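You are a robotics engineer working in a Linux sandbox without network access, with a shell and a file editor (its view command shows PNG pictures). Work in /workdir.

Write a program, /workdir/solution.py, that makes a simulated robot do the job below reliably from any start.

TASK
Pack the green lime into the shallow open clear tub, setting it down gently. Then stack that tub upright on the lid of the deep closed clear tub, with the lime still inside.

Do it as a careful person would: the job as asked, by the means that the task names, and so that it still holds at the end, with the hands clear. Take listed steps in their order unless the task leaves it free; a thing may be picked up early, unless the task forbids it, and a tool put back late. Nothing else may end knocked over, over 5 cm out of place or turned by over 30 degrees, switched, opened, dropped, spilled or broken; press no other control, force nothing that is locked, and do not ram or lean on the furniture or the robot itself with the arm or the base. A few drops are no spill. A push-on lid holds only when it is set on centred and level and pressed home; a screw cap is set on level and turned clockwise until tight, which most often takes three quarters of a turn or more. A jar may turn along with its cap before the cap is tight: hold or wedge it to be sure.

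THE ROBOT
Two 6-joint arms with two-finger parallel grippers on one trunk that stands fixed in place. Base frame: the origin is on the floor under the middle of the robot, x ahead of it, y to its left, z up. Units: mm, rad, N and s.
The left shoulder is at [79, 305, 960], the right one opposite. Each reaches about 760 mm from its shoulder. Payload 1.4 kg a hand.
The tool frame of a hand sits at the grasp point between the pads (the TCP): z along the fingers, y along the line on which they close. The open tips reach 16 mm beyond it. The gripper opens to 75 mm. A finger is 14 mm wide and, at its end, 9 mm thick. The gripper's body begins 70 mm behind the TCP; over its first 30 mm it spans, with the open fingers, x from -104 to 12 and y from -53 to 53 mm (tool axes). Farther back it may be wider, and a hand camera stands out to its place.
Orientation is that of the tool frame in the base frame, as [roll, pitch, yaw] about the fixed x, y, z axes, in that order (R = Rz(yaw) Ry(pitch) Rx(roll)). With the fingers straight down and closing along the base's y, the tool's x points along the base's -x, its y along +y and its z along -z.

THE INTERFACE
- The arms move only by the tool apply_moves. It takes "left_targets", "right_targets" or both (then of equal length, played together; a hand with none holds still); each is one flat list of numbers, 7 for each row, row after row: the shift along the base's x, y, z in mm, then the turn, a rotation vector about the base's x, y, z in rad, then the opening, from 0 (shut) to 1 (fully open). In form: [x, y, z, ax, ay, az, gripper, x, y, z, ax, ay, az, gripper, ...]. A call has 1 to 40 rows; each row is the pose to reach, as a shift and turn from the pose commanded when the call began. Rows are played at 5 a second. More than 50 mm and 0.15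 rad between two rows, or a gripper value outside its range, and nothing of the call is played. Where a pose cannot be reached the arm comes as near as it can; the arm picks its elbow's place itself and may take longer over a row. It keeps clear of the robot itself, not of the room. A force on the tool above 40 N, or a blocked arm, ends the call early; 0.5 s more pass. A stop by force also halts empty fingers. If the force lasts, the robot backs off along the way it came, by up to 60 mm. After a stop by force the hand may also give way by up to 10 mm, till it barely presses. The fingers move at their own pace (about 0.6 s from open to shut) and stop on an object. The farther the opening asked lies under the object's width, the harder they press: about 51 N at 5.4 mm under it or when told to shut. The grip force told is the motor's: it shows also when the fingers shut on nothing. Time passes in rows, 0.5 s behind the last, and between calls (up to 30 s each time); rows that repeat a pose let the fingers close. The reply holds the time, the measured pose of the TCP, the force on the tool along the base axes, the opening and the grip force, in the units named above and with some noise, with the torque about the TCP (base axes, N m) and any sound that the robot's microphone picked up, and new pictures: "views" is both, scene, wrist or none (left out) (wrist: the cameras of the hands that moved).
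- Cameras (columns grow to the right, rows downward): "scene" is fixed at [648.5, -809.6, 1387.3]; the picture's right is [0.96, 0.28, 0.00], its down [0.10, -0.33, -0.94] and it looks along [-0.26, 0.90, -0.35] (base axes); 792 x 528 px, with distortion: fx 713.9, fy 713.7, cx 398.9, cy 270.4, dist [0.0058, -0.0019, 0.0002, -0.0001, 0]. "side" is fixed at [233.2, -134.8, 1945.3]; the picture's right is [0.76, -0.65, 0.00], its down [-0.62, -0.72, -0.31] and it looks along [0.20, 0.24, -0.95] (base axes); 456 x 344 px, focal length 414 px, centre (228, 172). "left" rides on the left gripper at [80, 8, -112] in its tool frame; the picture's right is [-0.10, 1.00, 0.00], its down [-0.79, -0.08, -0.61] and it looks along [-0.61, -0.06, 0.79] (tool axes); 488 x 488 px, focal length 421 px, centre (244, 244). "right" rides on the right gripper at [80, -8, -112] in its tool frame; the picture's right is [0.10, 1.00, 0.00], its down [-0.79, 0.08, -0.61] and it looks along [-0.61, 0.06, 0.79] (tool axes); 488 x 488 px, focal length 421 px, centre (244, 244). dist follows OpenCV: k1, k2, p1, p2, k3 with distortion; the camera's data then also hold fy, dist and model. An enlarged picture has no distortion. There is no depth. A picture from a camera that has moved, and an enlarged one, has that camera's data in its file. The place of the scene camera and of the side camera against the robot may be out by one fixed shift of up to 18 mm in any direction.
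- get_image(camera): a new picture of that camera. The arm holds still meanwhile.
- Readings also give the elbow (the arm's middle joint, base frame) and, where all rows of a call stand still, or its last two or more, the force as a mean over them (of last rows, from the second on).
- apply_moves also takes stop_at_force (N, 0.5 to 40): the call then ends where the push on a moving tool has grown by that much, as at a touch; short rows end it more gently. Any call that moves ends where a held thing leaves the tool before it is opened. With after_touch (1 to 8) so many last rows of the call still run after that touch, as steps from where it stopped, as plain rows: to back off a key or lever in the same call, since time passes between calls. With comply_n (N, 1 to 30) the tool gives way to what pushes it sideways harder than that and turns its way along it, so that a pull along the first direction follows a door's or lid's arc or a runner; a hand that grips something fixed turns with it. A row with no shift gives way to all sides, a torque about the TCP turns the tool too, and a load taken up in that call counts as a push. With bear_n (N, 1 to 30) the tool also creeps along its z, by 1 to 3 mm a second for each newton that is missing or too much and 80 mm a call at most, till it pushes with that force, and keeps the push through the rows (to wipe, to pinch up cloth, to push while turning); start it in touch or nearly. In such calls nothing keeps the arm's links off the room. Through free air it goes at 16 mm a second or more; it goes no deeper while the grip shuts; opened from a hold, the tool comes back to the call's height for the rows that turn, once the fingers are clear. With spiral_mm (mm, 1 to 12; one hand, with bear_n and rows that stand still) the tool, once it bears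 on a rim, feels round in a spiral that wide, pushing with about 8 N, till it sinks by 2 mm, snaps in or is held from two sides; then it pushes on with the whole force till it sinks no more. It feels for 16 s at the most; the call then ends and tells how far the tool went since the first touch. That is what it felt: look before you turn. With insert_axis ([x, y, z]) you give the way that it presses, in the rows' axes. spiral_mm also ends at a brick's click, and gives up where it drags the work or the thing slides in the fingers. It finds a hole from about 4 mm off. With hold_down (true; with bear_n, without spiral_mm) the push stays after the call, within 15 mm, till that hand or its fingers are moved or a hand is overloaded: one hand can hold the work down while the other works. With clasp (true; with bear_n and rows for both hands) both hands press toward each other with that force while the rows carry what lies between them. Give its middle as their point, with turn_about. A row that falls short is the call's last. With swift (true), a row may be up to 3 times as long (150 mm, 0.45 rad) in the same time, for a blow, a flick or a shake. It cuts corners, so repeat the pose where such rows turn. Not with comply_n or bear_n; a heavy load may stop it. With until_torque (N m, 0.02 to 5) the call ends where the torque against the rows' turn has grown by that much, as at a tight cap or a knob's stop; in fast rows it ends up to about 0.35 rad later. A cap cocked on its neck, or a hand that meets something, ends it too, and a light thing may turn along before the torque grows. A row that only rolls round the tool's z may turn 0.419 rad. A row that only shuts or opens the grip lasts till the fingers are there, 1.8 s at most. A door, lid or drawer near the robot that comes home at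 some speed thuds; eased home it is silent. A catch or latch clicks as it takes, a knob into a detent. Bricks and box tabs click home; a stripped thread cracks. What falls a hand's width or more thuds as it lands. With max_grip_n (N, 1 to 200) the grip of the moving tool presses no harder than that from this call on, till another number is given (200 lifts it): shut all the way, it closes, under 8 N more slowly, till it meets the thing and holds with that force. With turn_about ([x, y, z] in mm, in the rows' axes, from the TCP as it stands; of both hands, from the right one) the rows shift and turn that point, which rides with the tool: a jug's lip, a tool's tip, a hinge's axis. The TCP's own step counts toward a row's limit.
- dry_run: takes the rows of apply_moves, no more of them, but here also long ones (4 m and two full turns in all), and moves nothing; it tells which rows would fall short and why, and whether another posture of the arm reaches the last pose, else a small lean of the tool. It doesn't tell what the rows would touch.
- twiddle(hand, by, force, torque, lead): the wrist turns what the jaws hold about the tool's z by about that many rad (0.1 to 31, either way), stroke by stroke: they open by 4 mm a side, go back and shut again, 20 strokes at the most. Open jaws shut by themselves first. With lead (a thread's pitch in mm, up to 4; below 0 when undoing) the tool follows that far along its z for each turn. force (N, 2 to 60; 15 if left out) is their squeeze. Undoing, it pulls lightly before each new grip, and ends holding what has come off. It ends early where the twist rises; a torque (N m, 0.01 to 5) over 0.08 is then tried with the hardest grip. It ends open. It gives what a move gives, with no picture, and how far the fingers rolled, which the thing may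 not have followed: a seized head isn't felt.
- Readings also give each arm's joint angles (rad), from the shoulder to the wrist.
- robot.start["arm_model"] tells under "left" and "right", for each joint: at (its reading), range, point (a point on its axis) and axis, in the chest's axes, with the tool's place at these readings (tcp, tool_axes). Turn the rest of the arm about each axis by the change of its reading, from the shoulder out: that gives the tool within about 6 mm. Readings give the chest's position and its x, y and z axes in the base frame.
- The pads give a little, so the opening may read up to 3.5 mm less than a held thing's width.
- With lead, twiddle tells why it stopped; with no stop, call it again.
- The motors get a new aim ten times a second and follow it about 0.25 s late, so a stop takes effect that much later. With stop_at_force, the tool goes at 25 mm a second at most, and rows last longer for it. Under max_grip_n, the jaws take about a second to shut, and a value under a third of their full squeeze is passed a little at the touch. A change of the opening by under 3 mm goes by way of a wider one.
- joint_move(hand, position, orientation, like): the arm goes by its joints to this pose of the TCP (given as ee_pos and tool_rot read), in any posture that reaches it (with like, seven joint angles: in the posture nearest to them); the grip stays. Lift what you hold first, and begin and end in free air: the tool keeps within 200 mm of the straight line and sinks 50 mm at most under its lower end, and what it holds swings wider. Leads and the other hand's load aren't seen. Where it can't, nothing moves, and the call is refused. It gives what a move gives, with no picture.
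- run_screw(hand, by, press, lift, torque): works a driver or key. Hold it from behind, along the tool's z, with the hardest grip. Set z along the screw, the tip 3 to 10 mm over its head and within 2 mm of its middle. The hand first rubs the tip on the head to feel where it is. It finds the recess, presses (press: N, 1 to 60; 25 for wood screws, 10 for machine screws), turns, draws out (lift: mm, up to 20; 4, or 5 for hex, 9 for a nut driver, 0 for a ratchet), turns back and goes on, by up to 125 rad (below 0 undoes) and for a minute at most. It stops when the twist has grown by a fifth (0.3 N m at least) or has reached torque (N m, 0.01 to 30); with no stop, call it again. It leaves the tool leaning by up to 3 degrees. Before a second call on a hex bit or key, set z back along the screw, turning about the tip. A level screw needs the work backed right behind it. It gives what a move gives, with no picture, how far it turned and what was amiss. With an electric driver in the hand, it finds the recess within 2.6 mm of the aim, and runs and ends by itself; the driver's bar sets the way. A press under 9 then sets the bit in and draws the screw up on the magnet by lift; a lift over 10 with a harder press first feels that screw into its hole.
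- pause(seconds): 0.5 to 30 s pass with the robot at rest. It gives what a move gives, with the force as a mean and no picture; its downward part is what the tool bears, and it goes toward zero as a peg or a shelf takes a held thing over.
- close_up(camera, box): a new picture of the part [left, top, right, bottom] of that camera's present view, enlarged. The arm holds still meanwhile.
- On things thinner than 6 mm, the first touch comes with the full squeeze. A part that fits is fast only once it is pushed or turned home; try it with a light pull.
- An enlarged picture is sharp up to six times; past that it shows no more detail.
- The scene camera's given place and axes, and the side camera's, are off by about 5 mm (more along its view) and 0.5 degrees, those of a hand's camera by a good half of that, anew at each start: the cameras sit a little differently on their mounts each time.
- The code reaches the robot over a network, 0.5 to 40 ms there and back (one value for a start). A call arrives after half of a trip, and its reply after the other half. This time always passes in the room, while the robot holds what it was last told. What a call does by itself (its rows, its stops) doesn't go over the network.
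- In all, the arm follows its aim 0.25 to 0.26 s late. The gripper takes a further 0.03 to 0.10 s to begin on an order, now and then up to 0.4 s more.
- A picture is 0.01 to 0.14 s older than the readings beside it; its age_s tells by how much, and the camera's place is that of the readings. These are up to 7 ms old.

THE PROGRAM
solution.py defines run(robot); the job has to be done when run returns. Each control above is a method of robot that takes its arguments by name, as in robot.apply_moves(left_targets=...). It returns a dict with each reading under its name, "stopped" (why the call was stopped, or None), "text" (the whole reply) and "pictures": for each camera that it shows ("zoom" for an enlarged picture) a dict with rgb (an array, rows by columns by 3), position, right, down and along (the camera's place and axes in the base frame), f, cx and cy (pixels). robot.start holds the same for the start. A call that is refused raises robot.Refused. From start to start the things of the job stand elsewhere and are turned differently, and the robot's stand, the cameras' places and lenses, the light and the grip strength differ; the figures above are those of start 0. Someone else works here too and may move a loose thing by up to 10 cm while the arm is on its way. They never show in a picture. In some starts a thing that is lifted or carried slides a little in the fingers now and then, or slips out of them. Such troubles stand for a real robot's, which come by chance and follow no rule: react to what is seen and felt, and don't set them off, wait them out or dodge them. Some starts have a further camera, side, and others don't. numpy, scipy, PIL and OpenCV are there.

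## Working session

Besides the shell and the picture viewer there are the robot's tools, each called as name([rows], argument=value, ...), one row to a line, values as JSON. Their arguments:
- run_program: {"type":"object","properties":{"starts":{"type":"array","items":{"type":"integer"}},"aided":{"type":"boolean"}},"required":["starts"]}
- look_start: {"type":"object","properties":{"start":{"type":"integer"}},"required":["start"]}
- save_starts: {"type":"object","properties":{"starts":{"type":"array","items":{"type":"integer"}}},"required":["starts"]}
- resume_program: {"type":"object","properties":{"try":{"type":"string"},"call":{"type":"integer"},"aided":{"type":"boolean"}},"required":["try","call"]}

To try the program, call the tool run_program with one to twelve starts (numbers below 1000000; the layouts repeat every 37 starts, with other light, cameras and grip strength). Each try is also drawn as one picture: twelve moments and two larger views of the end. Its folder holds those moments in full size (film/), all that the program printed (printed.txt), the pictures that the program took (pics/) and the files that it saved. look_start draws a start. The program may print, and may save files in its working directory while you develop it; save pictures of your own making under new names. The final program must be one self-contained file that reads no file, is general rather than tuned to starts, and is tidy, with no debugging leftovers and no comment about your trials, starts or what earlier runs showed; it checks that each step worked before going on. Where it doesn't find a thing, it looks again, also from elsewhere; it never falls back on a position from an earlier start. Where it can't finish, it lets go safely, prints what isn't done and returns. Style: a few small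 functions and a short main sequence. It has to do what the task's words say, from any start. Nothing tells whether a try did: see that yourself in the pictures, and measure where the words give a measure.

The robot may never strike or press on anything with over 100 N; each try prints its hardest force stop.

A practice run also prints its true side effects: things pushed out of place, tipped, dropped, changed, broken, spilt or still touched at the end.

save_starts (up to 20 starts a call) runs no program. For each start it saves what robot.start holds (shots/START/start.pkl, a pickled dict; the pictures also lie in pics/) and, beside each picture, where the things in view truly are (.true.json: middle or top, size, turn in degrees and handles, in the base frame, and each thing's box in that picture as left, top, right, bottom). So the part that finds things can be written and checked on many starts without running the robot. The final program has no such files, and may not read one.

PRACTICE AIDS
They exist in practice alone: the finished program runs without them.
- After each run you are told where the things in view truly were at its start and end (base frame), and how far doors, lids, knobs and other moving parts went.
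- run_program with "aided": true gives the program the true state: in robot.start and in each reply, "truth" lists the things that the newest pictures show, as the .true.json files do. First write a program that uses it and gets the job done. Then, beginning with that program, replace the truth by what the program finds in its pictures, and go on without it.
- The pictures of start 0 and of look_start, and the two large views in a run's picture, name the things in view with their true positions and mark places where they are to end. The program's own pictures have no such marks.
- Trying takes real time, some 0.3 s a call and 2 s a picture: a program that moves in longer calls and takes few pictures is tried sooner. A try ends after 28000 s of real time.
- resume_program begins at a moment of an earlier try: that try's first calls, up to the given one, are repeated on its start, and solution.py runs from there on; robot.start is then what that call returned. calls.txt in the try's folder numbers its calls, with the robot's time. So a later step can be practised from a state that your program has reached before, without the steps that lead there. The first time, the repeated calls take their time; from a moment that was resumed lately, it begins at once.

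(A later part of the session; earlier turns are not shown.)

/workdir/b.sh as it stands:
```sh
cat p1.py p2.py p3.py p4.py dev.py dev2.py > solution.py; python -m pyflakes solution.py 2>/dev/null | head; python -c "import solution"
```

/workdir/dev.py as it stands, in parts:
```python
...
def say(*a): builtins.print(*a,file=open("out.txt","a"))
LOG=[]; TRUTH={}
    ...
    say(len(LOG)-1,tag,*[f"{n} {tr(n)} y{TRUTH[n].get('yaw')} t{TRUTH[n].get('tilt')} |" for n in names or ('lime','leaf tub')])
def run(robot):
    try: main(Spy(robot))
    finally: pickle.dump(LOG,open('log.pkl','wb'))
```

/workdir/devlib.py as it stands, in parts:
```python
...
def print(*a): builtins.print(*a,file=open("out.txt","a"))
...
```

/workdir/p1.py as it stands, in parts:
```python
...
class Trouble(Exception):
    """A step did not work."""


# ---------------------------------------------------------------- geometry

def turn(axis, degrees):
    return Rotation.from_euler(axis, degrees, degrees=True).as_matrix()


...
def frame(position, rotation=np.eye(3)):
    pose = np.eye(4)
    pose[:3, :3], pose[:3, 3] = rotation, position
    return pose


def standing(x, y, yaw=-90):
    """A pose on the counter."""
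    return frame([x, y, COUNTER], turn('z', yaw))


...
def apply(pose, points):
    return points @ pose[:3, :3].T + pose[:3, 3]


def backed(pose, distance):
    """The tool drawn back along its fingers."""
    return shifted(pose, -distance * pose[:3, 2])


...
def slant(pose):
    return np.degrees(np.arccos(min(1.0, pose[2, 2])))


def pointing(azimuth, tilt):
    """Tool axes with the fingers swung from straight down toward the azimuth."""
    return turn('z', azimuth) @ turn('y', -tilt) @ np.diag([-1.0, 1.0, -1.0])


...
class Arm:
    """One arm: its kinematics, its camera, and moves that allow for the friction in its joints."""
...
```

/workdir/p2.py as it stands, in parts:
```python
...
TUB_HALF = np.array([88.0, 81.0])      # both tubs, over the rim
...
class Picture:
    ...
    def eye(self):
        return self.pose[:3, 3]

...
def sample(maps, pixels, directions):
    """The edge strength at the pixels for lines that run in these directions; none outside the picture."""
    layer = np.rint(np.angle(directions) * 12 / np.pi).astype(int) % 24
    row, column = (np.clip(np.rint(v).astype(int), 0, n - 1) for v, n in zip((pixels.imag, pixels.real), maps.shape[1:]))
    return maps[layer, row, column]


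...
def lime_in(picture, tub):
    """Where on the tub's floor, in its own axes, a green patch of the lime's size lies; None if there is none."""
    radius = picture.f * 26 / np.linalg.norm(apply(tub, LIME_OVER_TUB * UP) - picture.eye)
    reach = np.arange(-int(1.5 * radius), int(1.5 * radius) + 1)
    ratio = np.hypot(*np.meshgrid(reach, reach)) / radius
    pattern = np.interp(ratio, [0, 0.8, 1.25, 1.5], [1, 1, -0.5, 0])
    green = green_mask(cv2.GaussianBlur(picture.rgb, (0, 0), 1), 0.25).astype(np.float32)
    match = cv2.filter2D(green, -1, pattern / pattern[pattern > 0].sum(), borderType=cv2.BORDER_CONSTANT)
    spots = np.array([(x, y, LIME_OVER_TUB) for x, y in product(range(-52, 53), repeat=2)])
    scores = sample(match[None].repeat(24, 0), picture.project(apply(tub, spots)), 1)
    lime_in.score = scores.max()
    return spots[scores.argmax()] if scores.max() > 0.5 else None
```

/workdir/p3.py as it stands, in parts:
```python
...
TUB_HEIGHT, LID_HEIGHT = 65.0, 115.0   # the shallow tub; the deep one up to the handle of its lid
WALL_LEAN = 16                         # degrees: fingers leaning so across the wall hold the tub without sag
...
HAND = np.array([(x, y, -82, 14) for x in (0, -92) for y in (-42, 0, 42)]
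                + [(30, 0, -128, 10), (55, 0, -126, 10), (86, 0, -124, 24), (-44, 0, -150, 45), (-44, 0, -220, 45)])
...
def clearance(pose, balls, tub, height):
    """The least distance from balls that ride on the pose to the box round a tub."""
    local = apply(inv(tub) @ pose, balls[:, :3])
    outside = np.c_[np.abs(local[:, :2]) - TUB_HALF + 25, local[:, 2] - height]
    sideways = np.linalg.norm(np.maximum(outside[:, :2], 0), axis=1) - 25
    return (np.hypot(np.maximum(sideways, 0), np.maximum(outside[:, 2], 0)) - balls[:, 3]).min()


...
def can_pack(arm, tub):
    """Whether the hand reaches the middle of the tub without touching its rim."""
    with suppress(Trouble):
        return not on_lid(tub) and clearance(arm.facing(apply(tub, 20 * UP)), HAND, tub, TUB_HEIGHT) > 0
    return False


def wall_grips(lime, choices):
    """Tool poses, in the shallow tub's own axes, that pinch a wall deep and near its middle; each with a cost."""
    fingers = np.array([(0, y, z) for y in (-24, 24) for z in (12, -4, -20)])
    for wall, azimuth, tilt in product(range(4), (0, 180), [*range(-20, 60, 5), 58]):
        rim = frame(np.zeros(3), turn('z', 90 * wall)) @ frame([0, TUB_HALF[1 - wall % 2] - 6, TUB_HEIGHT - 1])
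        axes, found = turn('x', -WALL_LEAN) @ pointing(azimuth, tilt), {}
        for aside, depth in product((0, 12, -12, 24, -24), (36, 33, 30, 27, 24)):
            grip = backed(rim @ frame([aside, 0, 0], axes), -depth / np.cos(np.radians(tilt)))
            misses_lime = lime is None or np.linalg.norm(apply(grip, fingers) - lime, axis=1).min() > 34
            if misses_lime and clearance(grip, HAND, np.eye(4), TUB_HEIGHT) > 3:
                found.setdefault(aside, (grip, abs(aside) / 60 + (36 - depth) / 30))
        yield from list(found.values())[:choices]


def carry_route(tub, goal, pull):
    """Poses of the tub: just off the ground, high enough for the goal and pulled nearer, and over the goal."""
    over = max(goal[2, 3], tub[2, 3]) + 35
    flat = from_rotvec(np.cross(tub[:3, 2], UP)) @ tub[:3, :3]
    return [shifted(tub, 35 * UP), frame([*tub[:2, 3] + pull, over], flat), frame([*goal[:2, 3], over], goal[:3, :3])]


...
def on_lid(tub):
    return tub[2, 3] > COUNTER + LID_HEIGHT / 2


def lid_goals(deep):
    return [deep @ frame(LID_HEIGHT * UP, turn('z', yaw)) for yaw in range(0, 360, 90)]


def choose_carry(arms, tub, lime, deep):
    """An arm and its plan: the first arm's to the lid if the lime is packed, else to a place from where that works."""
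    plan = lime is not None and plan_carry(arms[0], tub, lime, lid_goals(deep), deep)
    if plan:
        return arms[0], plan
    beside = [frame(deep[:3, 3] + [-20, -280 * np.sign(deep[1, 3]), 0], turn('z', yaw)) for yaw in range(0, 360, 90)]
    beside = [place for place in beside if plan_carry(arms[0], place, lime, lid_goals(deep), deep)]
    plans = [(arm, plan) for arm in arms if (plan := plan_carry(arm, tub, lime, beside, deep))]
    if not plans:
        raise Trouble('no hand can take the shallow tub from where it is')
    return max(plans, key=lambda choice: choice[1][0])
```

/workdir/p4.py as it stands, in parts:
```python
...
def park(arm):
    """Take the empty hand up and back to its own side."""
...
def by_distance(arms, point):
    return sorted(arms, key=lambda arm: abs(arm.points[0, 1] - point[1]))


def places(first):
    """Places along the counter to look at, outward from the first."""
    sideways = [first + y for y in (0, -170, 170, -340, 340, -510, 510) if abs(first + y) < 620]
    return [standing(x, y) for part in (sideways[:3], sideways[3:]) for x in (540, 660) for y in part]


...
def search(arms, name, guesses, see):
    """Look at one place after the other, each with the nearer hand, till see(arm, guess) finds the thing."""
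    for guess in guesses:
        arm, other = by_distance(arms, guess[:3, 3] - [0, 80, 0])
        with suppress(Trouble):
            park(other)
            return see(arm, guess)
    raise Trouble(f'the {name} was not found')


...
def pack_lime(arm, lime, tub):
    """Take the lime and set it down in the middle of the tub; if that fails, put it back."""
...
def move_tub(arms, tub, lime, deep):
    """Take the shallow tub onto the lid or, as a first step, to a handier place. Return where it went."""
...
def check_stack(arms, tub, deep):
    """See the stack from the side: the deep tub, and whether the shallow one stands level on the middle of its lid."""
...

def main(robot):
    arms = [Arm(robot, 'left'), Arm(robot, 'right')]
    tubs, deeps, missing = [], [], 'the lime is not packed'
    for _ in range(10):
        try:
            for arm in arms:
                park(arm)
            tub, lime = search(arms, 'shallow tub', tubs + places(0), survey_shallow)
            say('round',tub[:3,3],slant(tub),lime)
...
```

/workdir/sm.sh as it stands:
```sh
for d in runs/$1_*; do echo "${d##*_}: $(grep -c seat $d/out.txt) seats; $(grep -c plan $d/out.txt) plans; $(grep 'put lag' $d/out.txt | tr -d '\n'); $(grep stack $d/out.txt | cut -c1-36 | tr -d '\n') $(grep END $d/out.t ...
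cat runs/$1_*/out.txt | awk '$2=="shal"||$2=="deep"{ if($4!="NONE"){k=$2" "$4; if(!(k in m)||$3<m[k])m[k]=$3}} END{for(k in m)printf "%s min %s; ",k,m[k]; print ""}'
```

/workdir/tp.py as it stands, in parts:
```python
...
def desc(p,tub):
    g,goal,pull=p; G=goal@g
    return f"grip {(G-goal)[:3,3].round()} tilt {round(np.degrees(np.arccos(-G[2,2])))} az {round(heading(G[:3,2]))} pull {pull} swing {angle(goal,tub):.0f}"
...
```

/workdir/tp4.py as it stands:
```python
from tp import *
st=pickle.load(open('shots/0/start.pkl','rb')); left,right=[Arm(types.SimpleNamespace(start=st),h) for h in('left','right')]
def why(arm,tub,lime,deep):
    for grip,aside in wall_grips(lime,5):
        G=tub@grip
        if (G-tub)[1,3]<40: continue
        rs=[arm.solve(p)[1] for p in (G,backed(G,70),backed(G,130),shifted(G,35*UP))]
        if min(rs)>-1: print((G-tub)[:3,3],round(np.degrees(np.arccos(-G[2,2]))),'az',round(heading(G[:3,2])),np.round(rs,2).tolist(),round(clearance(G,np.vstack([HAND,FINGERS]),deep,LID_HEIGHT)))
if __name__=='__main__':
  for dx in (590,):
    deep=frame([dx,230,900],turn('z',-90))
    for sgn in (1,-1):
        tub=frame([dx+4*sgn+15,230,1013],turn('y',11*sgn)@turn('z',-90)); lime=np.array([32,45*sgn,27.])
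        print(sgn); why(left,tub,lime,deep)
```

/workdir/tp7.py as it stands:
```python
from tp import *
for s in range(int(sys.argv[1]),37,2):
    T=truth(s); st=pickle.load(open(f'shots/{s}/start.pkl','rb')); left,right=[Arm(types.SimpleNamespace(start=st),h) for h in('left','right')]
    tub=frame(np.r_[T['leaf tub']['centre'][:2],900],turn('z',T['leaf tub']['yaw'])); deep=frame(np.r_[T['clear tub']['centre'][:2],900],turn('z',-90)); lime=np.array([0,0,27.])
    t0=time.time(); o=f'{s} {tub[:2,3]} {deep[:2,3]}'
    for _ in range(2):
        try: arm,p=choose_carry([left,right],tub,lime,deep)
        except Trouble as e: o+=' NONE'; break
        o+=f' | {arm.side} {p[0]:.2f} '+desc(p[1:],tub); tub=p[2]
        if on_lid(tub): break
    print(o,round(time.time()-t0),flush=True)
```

```bash
cd /workdir && python - <<'E'
s=open('p3.py').read()
a=s.index('def wall_grips'); b=s.index('def carry_route')
s=s[:a]+'''def wall_grips(lime, choices):
    """Tool poses, in the shallow tub's own axes, that pinch a wall; cheap if deep, near its middle and off the lime."""
    fingers = np.array([(0, y, z) for y in (-24, 24) for z in (12, -4, -20)])
    for wall, azimuth, tilt in product(range(4), (0, 180), [*range(-20, 60, 5), 58]):
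        rim = frame(np.zeros(3), turn('z', 90 * wall)) @ frame([0, TUB_HALF[1 - wall % 2] - 6, TUB_HEIGHT - 1])
        axes, found = turn('x', -WALL_LEAN) @ pointing(azimuth, tilt), []
        for aside, depth in product((0, 12, -12, 24, -24), (36, 33, 30, 27, 24)):
            grip = backed(rim @ frame([aside, 0, 0], axes), -depth / np.cos(np.radians(tilt)))
            nudge = 0 if lime is None else max(0, 34 - np.linalg.norm(apply(grip, fingers) - lime, axis=1).min())
            if clearance(grip, HAND, np.eye(4), TUB_HEIGHT) > 3:
                found.append((abs(aside) / 60 + (36 - depth) / 30 + nudge / 10, aside, grip))
        cheapest = {}
        for cost, aside, grip in sorted(found, key=lambda option: option[0]):
            cheapest.setdefault(aside, (grip, cost))
        yield from list(cheapest.values())[:choices]


'''+s[b:]
open('p3.py','w').write(s)
E
cat > tp9.py <<'E'
from tp4 import *
import time
for tubp,yaw,lime,dp in (([584,-27],-91,[-46,7,27.],[590,230]),([584,-27],-91,[-46,-10,27.],[590,230]),([540,40],-91,[-46,-20,27.],[590,330]),([540,0],-91,[-46,0,27.],[540,280])):
    tub=standing(*tubp,yaw); deep=standing(*dp); lime=np.array(lime); t0=time.time(); o=''
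    for _ in range(2):
        try: arm,p=choose_carry([left,right],tub,lime,deep)
        except Trouble as e: o+=' NONE'; break
        o+=f' | {arm.side} {p[0]:.2f} '+desc(p[1:],tub); tub=p[2]
        if on_lid(tub): break
    print(o,round(time.time()-t0),flush=True)
E
python tp9.py; (python tp7.py 0 > my/t0.txt &  python tp7.py 1 > my/t1.txt; wait); sort -n my/t0.txt my/t1.txt
```

```text
 | left 0.01 grip [39. 73. 32.] tilt 52 az -13 pull (-30, 0) swing 1 4
 | left 0.35 grip [39. 73. 32.] tilt 52 az -13 pull (-30, 0) swing 1 4
 | left 0.09 grip [39. 75. 38.] tilt 57 az -11 pull (0, 0) swing 1 5
 | left 0.56 grip [39. 73. 32.] tilt 52 az -13 pull (0, 0) swing 1 4
0 [557.  -4.] [490. 280.] | left 0.57 grip [36. 72. 29.] tilt 47 az -15 pull (-30, 0) swing 10 4
1 [517. -55.] [540. 280.] | left 0.55 grip [36. 65. 29.] tilt 47 az -15 pull (0, 0) swing 23 4
2 [ 561. -111.] [590. 280.] | left 0.28 grip [39. 73. 32.] tilt 52 az -13 pull (-50, 50) swing 14 4
3 [540. -37.] [540. 330.] | left 0.53 grip [36. 72. 29.] tilt 47 az -15 pull (-30, 0) swing 28 5
4 [581.  16.] [590. 280.] | left 0.45 grip [36. 67. 35.] tilt 52 az -13 pull (0, 0) swing 20 3
5 [482. -53.] [540. 230.] | left 0.64 grip [30. 65. 29.] tilt 43 az -18 pull (0, 0) swing 24 5
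6 [472. -52.] [490. 280.] | left 0.66 grip [30. 65. 29.] tilt 43 az -18 pull (0, 0) swing 14 3
7 [476. -69.] [540. 230.] | left 0.67 grip [30. 65. 29.] tilt 43 az -18 pull (0, 0) swing 12 3
8 [519. -14.] [540. 330.] | left 0.61 grip [36. 65. 29.] tilt 47 az -15 pull (0, 0) swing 37 4
9 [522.  22.] [590. 230.] | left 0.68 grip [-72. -21.  29.] tilt 34 az -64 pull (0, 0) swing 6 | left 0.35 grip [36. 67. 35.] tilt 52 az -13 pull (-30, 0) swing 0 33
10 [522.   4.] [540. 230.] | left -0.19 grip [34. 68. 41.] tilt 57 az -11 pull (0, 0) swing 9 3
11 [ 496. -121.] [540. 280.] | left 0.14 grip [36. 67. 35.] tilt 52 az -13 pull (-60, 0) swing 34 4
12 [545.   2.] [590. 280.] | left 0.27 grip [36. 67. 35.] tilt 52 az -13 pull (-25, 25) swing 45 4
13 [533.  76.] [540. 280.] | left 0.66 grip [-72. -10.  29.] tilt 22 az -44 pull (0, 0) swing 16 | left 0.70 grip [30. 65. 29.] tilt 43 az -18 pull (0, 0) swing 0 31
14 [524. -86.] [540. 280.] | left 0.57 grip [36. 65. 29.] tilt 47 az -15 pull (-25, 25) swing 4 4
15 [ 553. -111.] [590. 280.] | left 0.31 grip [39. 73. 32.] tilt 52 az -13 pull (-60, 0) swing 7 4
16 [ 472. -158.] [540. 230.] | left 0.55 grip [36. 72. 29.] tilt 47 az -15 pull (-25, 25) swing 14 5
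17 [476. -90.] [490. 230.] | left 0.25 grip [36. 72. 29.] tilt 47 az -15 pull (-50, 50) swing 42 4
18 [569. -38.] [540. 230.] | left 0.37 grip [39. 73. 32.] tilt 52 az -13 pull (-30, 0) swing 5 4
19 [530. -90.] [540. 230.] | left 0.02 grip [36. 72. 29.] tilt 47 az -15 pull (-50, 50) swing 39 4
20 [510.  -1.] [540. 230.] | left 0.04 grip [39. 73. 32.] tilt 52 az -13 pull (0, 0) swing 30 4
21 [602.  27.] [590. 230.] | right 0.67 grip [-65.  36.  29.] tilt 47 az 75 pull (0, 0) swing 11 | left 0.46 grip [39. 73. 32.] tilt 52 az -13 pull (-30, 0) swing 0 29
22 [500.  85.] [540. 330.] | right 0.64 grip [ 17. -65.  29.] tilt 29 az 31 pull (0, 0) swing 24 | left 0.70 grip [36. 65. 29.] tilt 47 az -15 pull (0, 0) swing 0 35
23 [484. -22.] [540. 280.] | left 0.66 grip [36. 72. 29.] tilt 47 az -15 pull (0, 0) swing 17 4
24 [550. -33.] [490. 280.] | left 0.59 grip [36. 72. 29.] tilt 47 az -15 pull (-30, 0) swing 4 4
25 [507. -16.] [540. 280.] | left 0.61 grip [30. 72. 29.] tilt 43 az -18 pull (0, 0) swing 36 4
26 [554. -48.] [540. 230.] | right 0.61 grip [ 13. -72.  29.] tilt 25 az 37 pull (0, 0) swing 37 | left 0.69 grip [36. 72. 29.] tilt 47 az -15 pull (0, 0) swing 0 32
27 [554.  -8.] [540. 280.] | left 0.59 grip [36. 72. 29.] tilt 47 az -15 pull (-30, 0) swing 5 4
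28 [465.  92.] [490. 330.] | left 0.68 grip [-65.  -6.  29.] tilt 19 az -33 pull (0, 0) swing 7 | left 0.70 grip [36. 72. 29.] tilt 47 az -15 pull (0, 0) swing 0 37
29 [559.  26.] [590. 330.] | left 0.10 grip [34. 68. 41.] tilt 57 az -11 pull (0, 0) swing 2 3
30 [563.   2.] [590. 280.] | left 0.46 grip [36. 67. 35.] tilt 52 az -13 pull (0, 0) swing 14 5
31 [598.   9.] [590. 230.] | right 0.61 grip [ 21. -72.  29.] tilt 34 az 26 pull (0, 0) swing 34 | left 0.46 grip [39. 73. 32.] tilt 52 az -13 pull (-30, 0) swing 0 33
32 [ 531. -163.] [590. 230.] | left 0.26 grip [36. 67. 35.] tilt 52 az -13 pull (-50, 50) swing 1 4
33 [447. -63.] [490. 230.] | left 0.68 grip [30. 65. 29.] tilt 43 az -18 pull (0, 0) swing 9 3
34 [472.  31.] [540. 330.] | left 0.68 grip [36. 72. 29.] tilt 47 az -15 pull (0, 0) swing 8 4
35 [ 503. -108.] [540. 330.] | left 0.53 grip [36. 65. 29.] tilt 47 az -15 pull (-30, 0) swing 10 3
36 [588.   8.] [590. 280.] | left 0.09 grip [36. 67. 35.] tilt 52 az -13 pull (-60, 0) swing 17 3
```

```bash
cd /workdir && python - <<'E'
s=open('p4.py').read()
a=s.index('def main(robot)')
s=s[:a]+'''def advance(arms, known):
    """See how things stand and take the next step; return True once the job is seen to be done."""
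    tub, lime = search(arms, 'shallow tub', known['shallow'] + places(0), survey_shallow)
    known.update(shallow=[tub], packed=lime is not None)
    say('round',tub[:3,3],slant(tub),lime)
    if not known['packed']:
        loose = search(arms, 'lime', places(-280), survey_lime)
        arm = by_distance(arms, loose)[0]
        if can_pack(arm, tub):
            pack_lime(arm, loose, tub)
            return False
    if on_lid(tub) and known['deep']:
        deep, stacked = check_stack(arms, tub, known['deep'][0])
        if stacked and known['packed']:
            return True
    else:
        deep = search(arms, 'deep tub', known['deep'] + places(280), survey_deep)
    known.update(deep=[deep], shallow=[tub, lid_goals(deep)[0]])
    known['shallow'].insert(0, move_tub(arms, tub, lime, deep))
    return False


def run(robot):
    arms = [Arm(robot, 'left'), Arm(robot, 'right')]
    known, done, rounds = {'shallow': [], 'deep': [], 'packed': False}, False, 12
    while rounds > 0 and not done:
        rounds -= 1
        try:
            for arm in arms:
                park(arm)
            done = advance(arms, known)
        except Trouble as trouble:
            say('TROUBLE',len(LOG)-1,trouble)
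            print(f'Trouble: {trouble}.')
            rounds -= 3 * isinstance(trouble, DeadEnd)
    for arm in arms:
        with suppress(Trouble):
            park(arm)
    if done:
        print('Done: the lime lies in the shallow tub, and that stands on the lid of the deep one.')
    else:
        print('Not done:', 'stacking the tub.' if known['packed'] else 'packing the lime and stacking the tub.')
'''
s=s.replace("raise Trouble(f'the {name} was not found')","raise DeadEnd(f'the {name} was not found')")
open('p4.py','w').write(s)
s=open('p3.py').read()
s=s.replace("raise Trouble('no hand can take","raise DeadEnd('no hand can take")
if not s.endswith('\n'): s+='\n'
open('p3.py','w').write(s.rstrip('\n')+'\n\n\n')
s=open('p1.py').read()
s=s.replace('''    """A step did not work."""
''','''    """A step did not work."""


class DeadEnd(Trouble):
    """A step did not work, and more tries are not likely to help."""
''')
open('p1.py','w').write(s)
s=open('p2.py').read()
s=s.replace("astype(int) % 24","astype(int) % len(maps)").replace("sample(match[None].repeat(24, 0), ","sample(match[None], ")
open('p2.py','w').write(s)
s=open('dev.py').read()
s=s[:s.index('def run(robot)')]+'main=run\n'
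open('dev.py','w').write(s)
E
cat > fin.sh <<'E'
cat p1.py p2.py p3.py p4.py | grep -v '^ *say(\|^ *[a-z_]*\.score = ' > solution.py; python -m pyflakes solution.py 2>/dev/null; python -c "import solution"; wc -l solution.py
E
sh b.sh; tail -5 p1.py | cat -A | tail -3; tail -3 p2.py | cat -A | cut -c1-50
```

```text
        return shifted(fix @ tub, rise)$
$
$
    return spots[scores.argmax()] if scores.max() 
$
$
```

run_program(starts=[39,31,51,52,53,54,55,56,57,58], aided=true)

```text
start 39: the program ran to its end; ended at 485 s after 151 calls; force stops 0; side effects: none; picture: runs/027_start39/film.png
truly, at the start (base frame, mm): lime middle [654.0, -348.0, 923.0], turned -159.0 degrees; leaf tub middle [561.0, -111.0, 932.0], turned -104.0 degrees; tub lid middle [590.0, 280.0, 1006.0], turned -90.0 degrees; clear tub middle [590.0, 280.0, 950.0], turned -90.0 degrees; chicory leaf middle [553.0, 620.0, 907.0], turned -88.0 degrees; cloth drawer middle [627.0, 38.0, 731.0], slid to 0.0 (shut 0.0, open 380.0); baking drawer middle [627.0, 572.0, 731.0], slid to 0.0 (shut 0.0, open 380.0)
truly, at the end (base frame, mm): lime middle [593.0, 242.0, 1044.0], turned -163.0 degrees; leaf tub middle [589.0, 289.0, 1047.0], turned -90.0 degrees; tub lid middle [590.0, 280.0, 1006.0], turned -90.0 degrees; clear tub middle [590.0, 280.0, 950.0], turned -90.0 degrees
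truly, parts that move: cloth drawer slides from 0 (shut) to 380 (open) mm: 0 at the start, 0 to 0 on the way, 0 at the end; baking drawer slides from 0 (shut) to 380 (open) mm: 0 at the start, 0 to 0 on the way, 0 at the end; dial turns from 0 (shut) to 355 (open) degrees: 0 at the start, 0 to 0 on the way, 0 at the end
Trouble: the tub slid in the fingers.
Trouble: the tub slid in the fingers.
Trouble: the tub slid in the fingers.
Done: the lime lies in the shallow tub, and that stands on the lid of the deep one.

start 31: the program ran to its end; ended at 548 s after 159 calls; force stops 0; side effects: none; picture: runs/027_start31/film.png
truly, at the start (base frame, mm): lime middle [554.0, -366.0, 923.0], turned -21.0 degrees; leaf tub middle [598.0, 9.0, 932.0], turned -124.0 degrees; tub lid middle [590.0, 230.0, 1006.0], turned -90.0 degrees; clear tub middle [590.0, 230.0, 950.0], turned -90.0 degrees; chicory leaf middle [553.0, 570.0, 907.0], turned -88.0 degrees; baking drawer middle [627.0, 522.0, 731.0], slid to 0.0 (shut 0.0, open 380.0); chicory leaf middle [633.0, 570.0, 906.0], turned -88.0 degrees; sponge middle [765.0, -520.0, 916.0]
truly, at the end (base frame, mm): lime middle [589.0, 230.0, 1042.0], turned 49.0 degrees; leaf tub middle [589.0, 229.0, 1047.0], turned -89.0 degrees; tub lid middle [589.0, 236.0, 1006.0], turned -89.0 degrees; clear tub middle [590.0, 235.0, 950.0], turned -89.0 degrees; chicory leaf middle [553.0, 570.0, 907.0], turned -88.0 degrees
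truly, parts that move: baking drawer slides from 0 (shut) to 380 (open) mm: 0 at the start, 0 to 0 on the way, 0 at the end; dial turns from 0 (shut) to 355 (open) degrees: 0 at the start, 0 to 0 on the way, 0 at the end; cloth drawer slides from 0 (shut) to 380 (open) mm: 0 at the start, 0 to 0 on the way, 0 at the end
Trouble: the left hand cannot reach that far.
Trouble: the tub slid in the fingers.
Done: the lime lies in the shallow tub, and that stands on the lid of the deep one.

start 51: the program ran to its end; ended at 233 s after 71 calls; force stops 0; side effects: none; picture: runs/027_start51/film.png
truly, at the start (base frame, mm): lime middle [605.0, -237.0, 923.0], turned 23.0 degrees; leaf tub middle [524.0, -86.0, 932.0], turned 176.0 degrees; tub lid middle [540.0, 280.0, 1006.0], turned -90.0 degrees; clear tub middle [540.0, 280.0, 950.0], turned -90.0 degrees; chicory leaf middle [503.0, 620.0, 907.0], turned -88.0 degrees; cloth drawer middle [577.0, 38.0, 731.0], slid to 0.0 (shut 0.0, open 380.0); baking drawer middle [577.0, 572.0, 731.0], slid to 0.0 (shut 0.0, open 380.0); hard cheese middle [716.0, -202.0, 918.0], turned -75.0 degrees; chicory leaf middle [583.0, 620.0, 906.0], turned -88.0 degrees; sponge middle [715.0, -470.0, 916.0]
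truly, at the end (base frame, mm): lime middle [545.0, 274.0, 1042.0], turned 42.0 degrees; leaf tub middle [540.0, 274.0, 1047.0], turned 179.0 degrees; tub lid middle [540.0, 280.0, 1006.0], turned -90.0 degrees; clear tub middle [540.0, 280.0, 950.0], turned -90.0 degrees; chicory leaf middle [503.0, 620.0, 907.0], turned -88.0 degrees
truly, parts that move: cloth drawer slides from 0 (shut) to 380 (open) mm: 0 at the start, 0 to 0 on the way, 0 at the end; baking drawer slides from 0 (shut) to 380 (open) mm: 0 at the start, 0 to 0 on the way, 0 at the end; dial turns from 0 (shut) to 355 (open) degrees: 0 at the start, 0 to 0 on the way, 0 at the end
Done: the lime lies in the shallow tub, and that stands on the lid of the deep one.

start 52: the program ran to its end; ended at 258 s after 83 calls; force stops 0; side effects: none; picture: runs/027_start52/film.png
truly, at the start (base frame, mm): lime middle [489.0, -294.0, 923.0], turned 167.0 degrees; leaf tub middle [553.0, -111.0, 932.0], turned -97.0 degrees; tub lid middle [590.0, 280.0, 1006.0], turned -90.0 degrees; clear tub middle [590.0, 280.0, 950.0], turned -90.0 degrees; cloth drawer middle [627.0, 38.0, 731.0], slid to 0.0 (shut 0.0, open 380.0); baking drawer middle [627.0, 572.0, 731.0], slid to 0.0 (shut 0.0, open 380.0)
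truly, at the end (base frame, mm): lime middle [586.0, 274.0, 1042.0], turned -163.0 degrees; leaf tub middle [586.0, 278.0, 1047.0], turned -91.0 degrees; tub lid middle [590.0, 280.0, 1006.0], turned -90.0 degrees; clear tub middle [590.0, 280.0, 950.0], turned -90.0 degrees; chicory leaf middle [553.0, 620.0, 907.0], turned -88.0 degrees
truly, parts that move: cloth drawer slides from 0 (shut) to 380 (open) mm: 0 at the start, 0 to 0 on the way, 0 at the end; baking drawer slides from 0 (shut) to 380 (open) mm: 0 at the start, 0 to 0 on the way, 0 at the end; dial turns from 0 (shut) to 355 (open) degrees: 0 at the start, 0 to 0 on the way, 0 at the end
Done: the lime lies in the shallow tub, and that stands on the lid of the deep one.

start 53: the program ran to its end; ended at 248 s after 76 calls; force stops 0; side effects: none; picture: runs/027_start53/film.png
truly, at the start (base frame, mm): lime middle [621.0, -318.0, 923.0], turned -130.0 degrees; leaf tub middle [472.0, -158.0, 932.0], turned 104.0 degrees; tub lid middle [540.0, 230.0, 1006.0], turned -90.0 degrees; clear tub middle [540.0, 230.0, 950.0], turned -90.0 degrees; chicory leaf middle [503.0, 570.0, 907.0], turned -88.0 degrees; baking drawer middle [577.0, 522.0, 731.0], slid to 0.0 (shut 0.0, open 380.0); chicory leaf middle [583.0, 570.0, 906.0], turned -88.0 degrees; hard cheese middle [716.0, -252.0, 918.0], turned -75.0 degrees; cloth drawer middle [577.0, -12.0, 731.0], slid to 0.0 (shut 0.0, open 380.0)
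truly, at the end (base frame, mm): lime middle [543.0, 227.0, 1042.0], turned -135.0 degrees; leaf tub middle [538.0, 228.0, 1047.0], turned 90.0 degrees; tub lid middle [540.0, 230.0, 1006.0], turned -90.0 degrees; clear tub middle [540.0, 230.0, 950.0], turned -90.0 degrees; chicory leaf middle [503.0, 570.0, 907.0], turned -88.0 degrees; chicory leaf middle [583.0, 570.0, 906.0], turned -88.0 degrees
truly, parts that move: baking drawer slides from 0 (shut) to 380 (open) mm: 0 at the start, 0 to 0 on the way, 0 at the end; cloth drawer slides from 0 (shut) to 380 (open) mm: 0 at the start, 0 to 0 on the way, 0 at the end; dial turns from 0 (shut) to 355 (open) degrees: 0 at the start, 0 to 0 on the way, 0 at the end
Done: the lime lies in the shallow tub, and that stands on the lid of the deep one.

start 54: the program ran to its end; ended at 226 s after 70 calls; force stops 0; side effects: none; picture: runs/027_start54/film.png
truly, at the start (base frame, mm): lime middle [418.0, -325.0, 923.0], turned 83.0 degrees; leaf tub middle [476.0, -90.0, 932.0], turned -132.0 degrees; tub lid middle [490.0, 230.0, 1006.0], turned -90.0 degrees; clear tub middle [490.0, 230.0, 950.0], turned -90.0 degrees; chicory leaf middle [453.0, 570.0, 907.0], turned -88.0 degrees; baking drawer middle [527.0, 522.0, 731.0], slid to 0.0 (shut 0.0, open 380.0); chicory leaf middle [533.0, 570.0, 906.0], turned -88.0 degrees; hard cheese middle [666.0, -252.0, 918.0], turned -75.0 degrees; chicory leaf middle [493.0, 711.0, 906.0], turned -88.0 degrees; sponge middle [665.0, -520.0, 916.0]; tin drawer middle [527.0, 522.0, 559.0], slid to 0.0 (shut 0.0, open 380.0)
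truly, at the end (base frame, mm): lime middle [495.0, 228.0, 1042.0], turned 156.0 degrees; leaf tub middle [493.0, 224.0, 1047.0], turned -90.0 degrees; tub lid middle [490.0, 230.0, 1006.0], turned -90.0 degrees; clear tub middle [490.0, 230.0, 950.0], turned -90.0 degrees; chicory leaf middle [453.0, 570.0, 907.0], turned -88.0 degrees; chicory leaf middle [533.0, 570.0, 906.0], turned -88.0 degrees; hard cheese middle [666.0, -252.0, 918.0], turned -75.0 degrees
truly, parts that move: baking drawer slides from 0 (shut) to 380 (open) mm: 0 at the start, 0 to 0 on the way, 0 at the end; tin drawer slides from 0 (shut) to 380 (open) mm: 0 at the start, 0 to 0 on the way, 0 at the end; dial turns from 0 (shut) to 355 (open) degrees: 0 at the start, 0 to 0 on the way, 0 at the end; cloth drawer slides from 0 (shut) to 380 (open) mm: 0 at the start, 0 to 0 on the way, 0 at the end
Done: the lime lies in the shallow tub, and that stands on the lid of the deep one.

start 55: the program ran to its end; ended at 229 s after 68 calls; force stops 0; side effects: none; picture: runs/027_start55/film.png
truly, at the start (base frame, mm): lime middle [633.0, -391.0, 923.0], turned 115.0 degrees; leaf tub middle [569.0, -38.0, 932.0], turned 85.0 degrees; tub lid middle [540.0, 230.0, 1006.0], turned -90.0 degrees; clear tub middle [540.0, 230.0, 950.0], turned -90.0 degrees; chicory leaf middle [503.0, 570.0, 907.0], turned -88.0 degrees; baking drawer middle [577.0, 522.0, 731.0], slid to 0.0 (shut 0.0, open 380.0); chicory leaf middle [583.0, 570.0, 906.0], turned -88.0 degrees; hard cheese middle [716.0, -252.0, 918.0], turned -75.0 degrees; cloth drawer middle [577.0, -12.0, 731.0], slid to 0.0 (shut 0.0, open 380.0)
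truly, at the end (base frame, mm): lime middle [542.0, 225.0, 1042.0], turned 157.0 degrees; leaf tub middle [539.0, 225.0, 1047.0], turned 90.0 degrees; tub lid middle [540.0, 230.0, 1006.0], turned -90.0 degrees; clear tub middle [540.0, 230.0, 950.0], turned -90.0 degrees; chicory leaf middle [503.0, 570.0, 907.0], turned -88.0 degrees; chicory leaf middle [583.0, 570.0, 906.0], turned -88.0 degrees
truly, parts that move: baking drawer slides from 0 (shut) to 380 (open) mm: 0 at the start, 0 to 0 on the way, 0 at the end; cloth drawer slides from 0 (shut) to 380 (open) mm: 0 at the start, 0 to 0 on the way, 0 at the end; dial turns from 0 (shut) to 355 (open) degrees: 0 at the start, 0 to 0 on the way, 0 at the end
Done: the lime lies in the shallow tub, and that stands on the lid of the deep one.

start 56: the program ran to its end; ended at 316 s after 94 calls; force stops 0; side effects: none; picture: runs/027_start56/film.png
truly, at the start (base frame, mm): lime middle [521.0, -448.0, 923.0], turned -69.0 degrees; leaf tub middle [530.0, -90.0, 932.0], turned -51.0 degrees; tub lid middle [540.0, 230.0, 1006.0], turned -90.0 degrees; clear tub middle [540.0, 230.0, 950.0], turned -90.0 degrees; chicory leaf middle [503.0, 570.0, 907.0], turned -88.0 degrees; baking drawer middle [577.0, 522.0, 731.0], slid to 0.0 (shut 0.0, open 380.0); chicory leaf middle [583.0, 570.0, 906.0], turned -88.0 degrees; sponge middle [715.0, -520.0, 916.0]; cloth drawer middle [577.0, -12.0, 731.0], slid to 0.0 (shut 0.0, open 380.0)
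truly, at the end (base frame, mm): lime middle [541.0, 198.0, 1042.0], turned -43.0 degrees; leaf tub middle [543.0, 237.0, 1047.0], turned -90.0 degrees; tub lid middle [540.0, 230.0, 1006.0], turned -90.0 degrees; clear tub middle [540.0, 230.0, 950.0], turned -90.0 degrees; chicory leaf middle [503.0, 570.0, 907.0], turned -88.0 degrees; chicory leaf middle [583.0, 570.0, 906.0], turned -88.0 degrees
truly, parts that move: baking drawer slides from 0 (shut) to 380 (open) mm: 0 at the start, 0 to 0 on the way, 0 at the end; cloth drawer slides from 0 (shut) to 380 (open) mm: 0 at the start, 0 to 0 on the way, 0 at the end; dial turns from 0 (shut) to 355 (open) degrees: 0 at the start, 0 to 0 on the way, 0 at the end
Trouble: stopped in row 11 (left hand): the held thing left the tool; the commanded pose is now the measured one.
Done: the lime lies in the shallow tub, and that stands on the lid of the deep one.

start 57: the program ran to its end; ended at 217 s after 68 calls; force stops 0; side effects: none; picture: runs/027_start57/film.png
truly, at the start (base frame, mm): lime middle [551.0, -302.0, 923.0], turned 96.0 degrees; leaf tub middle [510.0, -1.0, 932.0], turned -60.0 degrees; tub lid middle [540.0, 230.0, 1006.0], turned -90.0 degrees; clear tub middle [540.0, 230.0, 950.0], turned -90.0 degrees; chicory leaf middle [503.0, 570.0, 907.0], turned -88.0 degrees; baking drawer middle [577.0, 522.0, 731.0], slid to 0.0 (shut 0.0, open 380.0); chicory leaf middle [583.0, 570.0, 906.0], turned -88.0 degrees; hard cheese middle [716.0, -252.0, 918.0], turned -75.0 degrees; cloth drawer middle [577.0, -12.0, 731.0], slid to 0.0 (shut 0.0, open 380.0)
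truly, at the end (base frame, mm): lime middle [549.0, 228.0, 1042.0], turned 99.0 degrees; leaf tub middle [540.0, 229.0, 1047.0], turned -90.0 degrees; tub lid middle [544.0, 235.0, 1006.0], turned -90.0 degrees; clear tub middle [542.0, 234.0, 950.0], turned -90.0 degrees; chicory leaf middle [503.0, 570.0, 907.0], turned -88.0 degrees; chicory leaf middle [583.0, 570.0, 906.0], turned -88.0 degrees
truly, parts that move: baking drawer slides from 0 (shut) to 380 (open) mm: 0 at the start, 0 to 0 on the way, 0 at the end; cloth drawer slides from 0 (shut) to 380 (open) mm: 0 at the start, 0 to 0 on the way, 0 at the end; dial turns from 0 (shut) to 355 (open) degrees: 0 at the start, 0 to 0 on the way, 0 at the end
Done: the lime lies in the shallow tub, and that stands on the lid of the deep one.

start 58: the program ran to its end; ended at 346 s after 96 calls; force stops 0; side effects: none; picture: runs/027_start58/film.png
truly, at the start (base frame, mm): lime middle [517.0, -449.0, 923.0], turned 65.0 degrees; leaf tub middle [602.0, 27.0, 932.0], turned 101.0 degrees; tub lid middle [590.0, 230.0, 1006.0], turned -90.0 degrees; clear tub middle [590.0, 230.0, 950.0], turned -90.0 degrees; chicory leaf middle [553.0, 570.0, 907.0], turned -88.0 degrees; baking drawer middle [627.0, 522.0, 731.0], slid to 0.0 (shut 0.0, open 380.0); chicory leaf middle [633.0, 570.0, 906.0], turned -88.0 degrees; sponge middle [765.0, -520.0, 916.0]
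truly, at the end (base frame, mm): lime middle [598.0, 228.0, 1042.0], turned 104.0 degrees; leaf tub middle [586.0, 224.0, 1047.0], turned 90.0 degrees; tub lid middle [590.0, 230.0, 1006.0], turned -90.0 degrees; clear tub middle [590.0, 230.0, 950.0], turned -90.0 degrees; chicory leaf middle [553.0, 570.0, 907.0], turned -88.0 degrees
truly, parts that move: baking drawer slides from 0 (shut) to 380 (open) mm: 0 at the start, 0 to 0 on the way, 0 at the end; dial turns from 0 (shut) to 355 (open) degrees: 0 at the start, 0 to 0 on the way, 0 at the end; cloth drawer slides from 0 (shut) to 380 (open) mm: 0 at the start, 0 to 0 on the way, 0 at the end
Done: the lime lies in the shallow tub, and that stands on the lid of the deep one.
```

```bash
cd /workdir && sh sm.sh 027; cut -c1-170 runs/027_start39/out.txt | sed -n 8,200p
```

```text
start31: 4 seats; 4 plans;    put lag -4.5;    stack [  2.9   0.5 111.9] 1.32616 END 159 547.9
TROUBLE 87 the left hand cannot reach that far
TROUBLE 115 the tub slid in the fingers
start39: 4 seats; 4 plans;    put lag 1.4;    stack [ -9.8  -0.2 114.4] 1.01289 END 151 484.8
TROUBLE 52 the tub slid in the fingers
TROUBLE 77 the tub slid in the fingers
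TROUBLE 105 the tub slid in the fingers
start51: 4 seats; 1 plans;    put lag -4.1;    stack [  6.3  -0.9 115.7] 2.40502 END 71 233.4
start52: 10 seats; 1 plans;    put lag -4.3;    stack [ -2.4  -1.6 109.3] 2.07233 END 83 257.9
start53: 7 seats; 1 plans;    put lag -1.3;    stack [ -3.    0.5 109.9] 2.47553 END 76 247.6
  4 shal 0.12 NONE sp130 
start54: 4 seats; 1 plans;    put lag -0.9;    stack [  4.    1.9 112.7] 2.62104 END 70 225.7
start55: 4 seats; 1 plans;    put lag 0.3;    stack [  3.3   0.7 113.1] 1.41611 END 68 229.3
start56: 4 seats; 2 plans;    put lag -0.1;    stack [ -8.1   1.9 113.6] 2.05639 END 94 316.2
   # 45 stopped in row 11 (left hand): the held thing left the tool; the commanded pose is now the []
TROUBLE 48 stopped in row 11 (left hand): the held thing left the tool; the commanded pose is now the measured one
start57: 4 seats; 1 plans;    put lag 1.0;    stack [  3.1  -2.3 113.8] 2.03208 END 68 217.0
start58: 4 seats; 2 plans;    put lag 6.0;    stack [  4.1  -2.2 113.5] 1.74291 END 96 345.7
shal sp50 min 0.64; deep sp50 min 0.38; shal sp15 min 0.36; deep sp15 min 0.40; deep sp130 min 0.37; shal sp130 min 0.39; shal sp30 min 0.30; shal sp40 min 0.52; 
round [ 565.  -112.7  900. ] 2.9575586669421963e-06 [ 2. -1. 27.]
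  30 deep 0.42  sp130 true [590.0, 280.0, 950.0] y-90.0 t0 err [10.8  8.1 16.6] slant 3.9
  32 deep 0.48  sp130 true [590.0, 280.0, 950.0] y-90.0 t0 err [11.8  0.1 14.1] slant 4.0
   plan left [38.9 73.1 32.3] [ 591.1  282.6 1015. ] (-50, 50)
  35 shal 0.77  sp130 true [561.0, -111.0, 932.0] y-104.0 t0 err [ 4.8 -1.8  0. ] slant 0.5
  37 shal 0.54  sp130 true [561.0, -111.0, 932.0] y-104.0 t0 err [-2.2 -6.8  5.5] slant 0.6
  39 shal 0.81  sp30 true [561.0, -111.0, 932.0] y-104.0 t0 err [ 2.3 -1.4  0.4] slant 0.1
  44 shal 0.77  sp30 true [560.0, -107.0, 959.0] y-104.0 t1 err [ 2.4 -1.2 -0.6] slant 1.2
   held off 1.3 ang 0.3
  46 shal 0.69  sp30 true [521.0, -67.0, 1028.0] y-104.0 t12 err [ 3.2 -0.  -0.1] slant 11.5
   held off 53.3 ang 11.3
TROUBLE 52 the tub slid in the fingers
  55 shal 0.78  sp130 true [565.0, -117.0, 932.0] y-104.0 t0 err [ 2.4 -2.2  0.4] slant 0.1
round [ 567.2 -118.8  900. ] 0.0 [42. 17. 27.]
  58 deep 0.46  sp130 true [590.0, 280.0, 950.0] y-90.0 t0 err [ 1.5  4.9 -5.1] slant 0.7
  60 deep 0.44  sp130 true [590.0, 280.0, 950.0] y-90.0 t0 err [ 4.   1.1 -5.1] slant 0.9
   plan left [37.6 73.8 32.3] [ 591.4  282.2 1015. ] (-50, 50)
  63 shal 0.79  sp130 true [565.0, -117.0, 932.0] y-104.0 t0 err [ 2.7 -1.6 -0.3] slant 0.1
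  65 shal 0.54  sp130 true [565.0, -117.0, 932.0] y-104.0 t0 err [-3.8 -5.8  6.9] slant 0.8
  67 shal 0.82  sp30 true [565.0, -117.0, 932.0] y-104.0 t0 err [ 2.6 -1.8  0.3] slant 0.0
  72 shal 0.74  sp30 true [558.0, -113.0, 942.0] y-107.0 t8 err [ 2.7 -1.5 -0.4] slant 7.5
   held off 29.4 ang 7.4
TROUBLE 77 the tub slid in the fingers
  80 shal 0.76  sp130 true [567.0, -121.0, 932.0] y-104.0 t0 err [ 1.9 -1.7  1.8] slant 0.2
round [ 568.5 -122.2  900. ] 0.0 [42. 19. 27.]
  83 deep 0.47  sp130 true [590.0, 280.0, 950.0] y-90.0 t0 err [ 1.3  4.1 -6.7] slant 0.3
  85 deep 0.44  sp130 true [590.0, 280.0, 950.0] y-90.0 t0 err [ 3.4  0.1 -6.2] slant 0.8
   plan left [37.7 73.8 32.3] [ 591.2  281.3 1015. ] (-50, 50)
  88 shal 0.80  sp130 true [567.0, -121.0, 932.0] y-104.0 t0 err [ 2.8 -0.5  0.9] slant 0.2
  90 shal 0.56  sp130 true [567.0, -121.0, 932.0] y-104.0 t0 err [-3.3 -5.5  7.2] slant 0.8
  92 shal 0.81  sp30 true [567.0, -121.0, 932.0] y-104.0 t0 err [ 2.2 -1.2  0.5] slant 0.0
  97 shal 0.75  sp30 true [557.0, -116.0, 944.0] y-105.0 t3 err [ 3.  -0.6 -1.2] slant 3.4
   held off 15.2 ang 1.7
  99 shal 0.30  sp30 true [520.0, -75.0, 1044.0] y-107.0 t13 err [ 8.8 21.8  9.5] slant 1.8
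   held off 40.1 ang 5.6
TROUBLE 105 the tub slid in the fingers
  108 shal 0.71  sp130 true [574.0, -161.0, 932.0] y-101.0 t0 err [ 2.  -1.9  0.1] slant 0.0
round [ 575.9 -163.   900. ] 0.0 [45.  2. 27.]
  111 deep 0.46  sp130 true [590.0, 280.0, 950.0] y-90.0 t0 err [ 1.3  3.5 -6.8] slant 0.4
  113 deep 0.44  sp130 true [590.0, 280.0, 950.0] y-90.0 t0 err [ 2.9  0.4 -7.9] slant 0.4
   plan left [37.2 75.3 38. ] [ 591.8  281.  1015. ] (-50, 50)
  116 shal 0.76  sp130 true [574.0, -161.0, 932.0] y-101.0 t0 err [ 2.5 -2.4  0.2] slant 0.5
  118 shal 0.53  sp130 true [574.0, -161.0, 932.0] y-101.0 t0 err [-3.9 -4.1  9.9] slant 0.7
  120 shal 0.79  sp30 true [574.0, -161.0, 932.0] y-101.0 t0 err [ 3.7 -1.2  0.6] slant 0.0
  125 shal 0.74  sp30 true [566.0, -155.0, 953.0] y-103.0 t1 err [ 3.9 -0.9  0.4] slant 0.9
   held off 7.0 ang 1.7
  127 shal 0.37  sp30 true [526.0, -111.0, 1085.0] y-101.0 t1 err [ 4.5 -0.4  0.8] slant 1.2
   held off 3.4 ang 0.7
  130 deep 0.48  sp130 true [590.0, 280.0, 950.0] y-90.0 t0 err [ 0.8 -0.5  6.7] slant 2.8
  131 shal 0.57  sp40 true [603.0, 279.0, 1086.0] y-87.0 t2 err [-0.4 -6.5 -3.2] slant 3.3
  131 deep 0.49  sp15 true [590.0, 280.0, 950.0] y-90.0 t0 err [ -1.9 -10.6  -0.9] slant 0.2
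   seat along 11.6 across 14.8 gap 36.2 sunk inf ang 4.4 slant 3.2 lime [43.  4. 27.] seen True
  133 shal 0.64  sp40 true [589.0, 287.0, 1056.0] y-90.0 t1 err [-0.9 -6.6 -3.2] slant 0.3
  133 deep 0.53  sp15 true [590.0, 280.0, 950.0] y-90.0 t0 err [ -1.8 -11.   -1.5] slant 0.6
   seat along 2.5 across 0.2 gap 7.0 sunk inf ang 0.5 slant 0.3 lime [43.  3. 27.] seen True
  135 shal 0.67  sp40 true [590.0, 288.0, 1048.0] y-91.0 t1 err [-0.9 -7.5 -3.7] slant 1.2
  135 deep 0.53  sp15 true [590.0, 280.0, 950.0] y-90.0 t0 err [ -1.9 -10.9  -1.4] slant 0.6
   seat along 2.6 across 2.0 gap -1.7 sunk 8.5 ang 1.5 slant 1.2 lime [43.  4. 27.] seen True
  137 shal 0.68  sp40 true [589.0, 288.0, 1048.0] y-90.0 t2 err [-0.7 -6.7 -3.8] slant 1.4
  137 deep 0.54  sp15 true [590.0, 280.0, 950.0] y-90.0 t0 err [ -1.8 -10.5  -2. ] slant 0.7
   seat along 2.3 across 1.3 gap -1.2 sunk 0.1 ang 1.6 slant 1.5 lime [43.  4. 27.] seen True
  144 shal 0.73  sp130 true [589.0, 289.0, 1047.0] y-90.0 t1 err [-1.4  4.4 -5.6] slant 1.2
round [ 588.1  293.9 1009. ] 1.1940169933917701 [46.  3. 27.]
  148 deep 0.52  sp50 true [590.0, 280.0, 950.0] y-90.0 t0 err [  0.8 -12.   -3.9] slant 0.7
  149 shal 0.72  sp50 true [589.0, 289.0, 1047.0] y-90.0 t1 err [ 1.5 -7.9 -0.1] slant 1.0
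   stack [ -9.8  -0.2 114.4] 1.012890788068859
END 151 484.8
```

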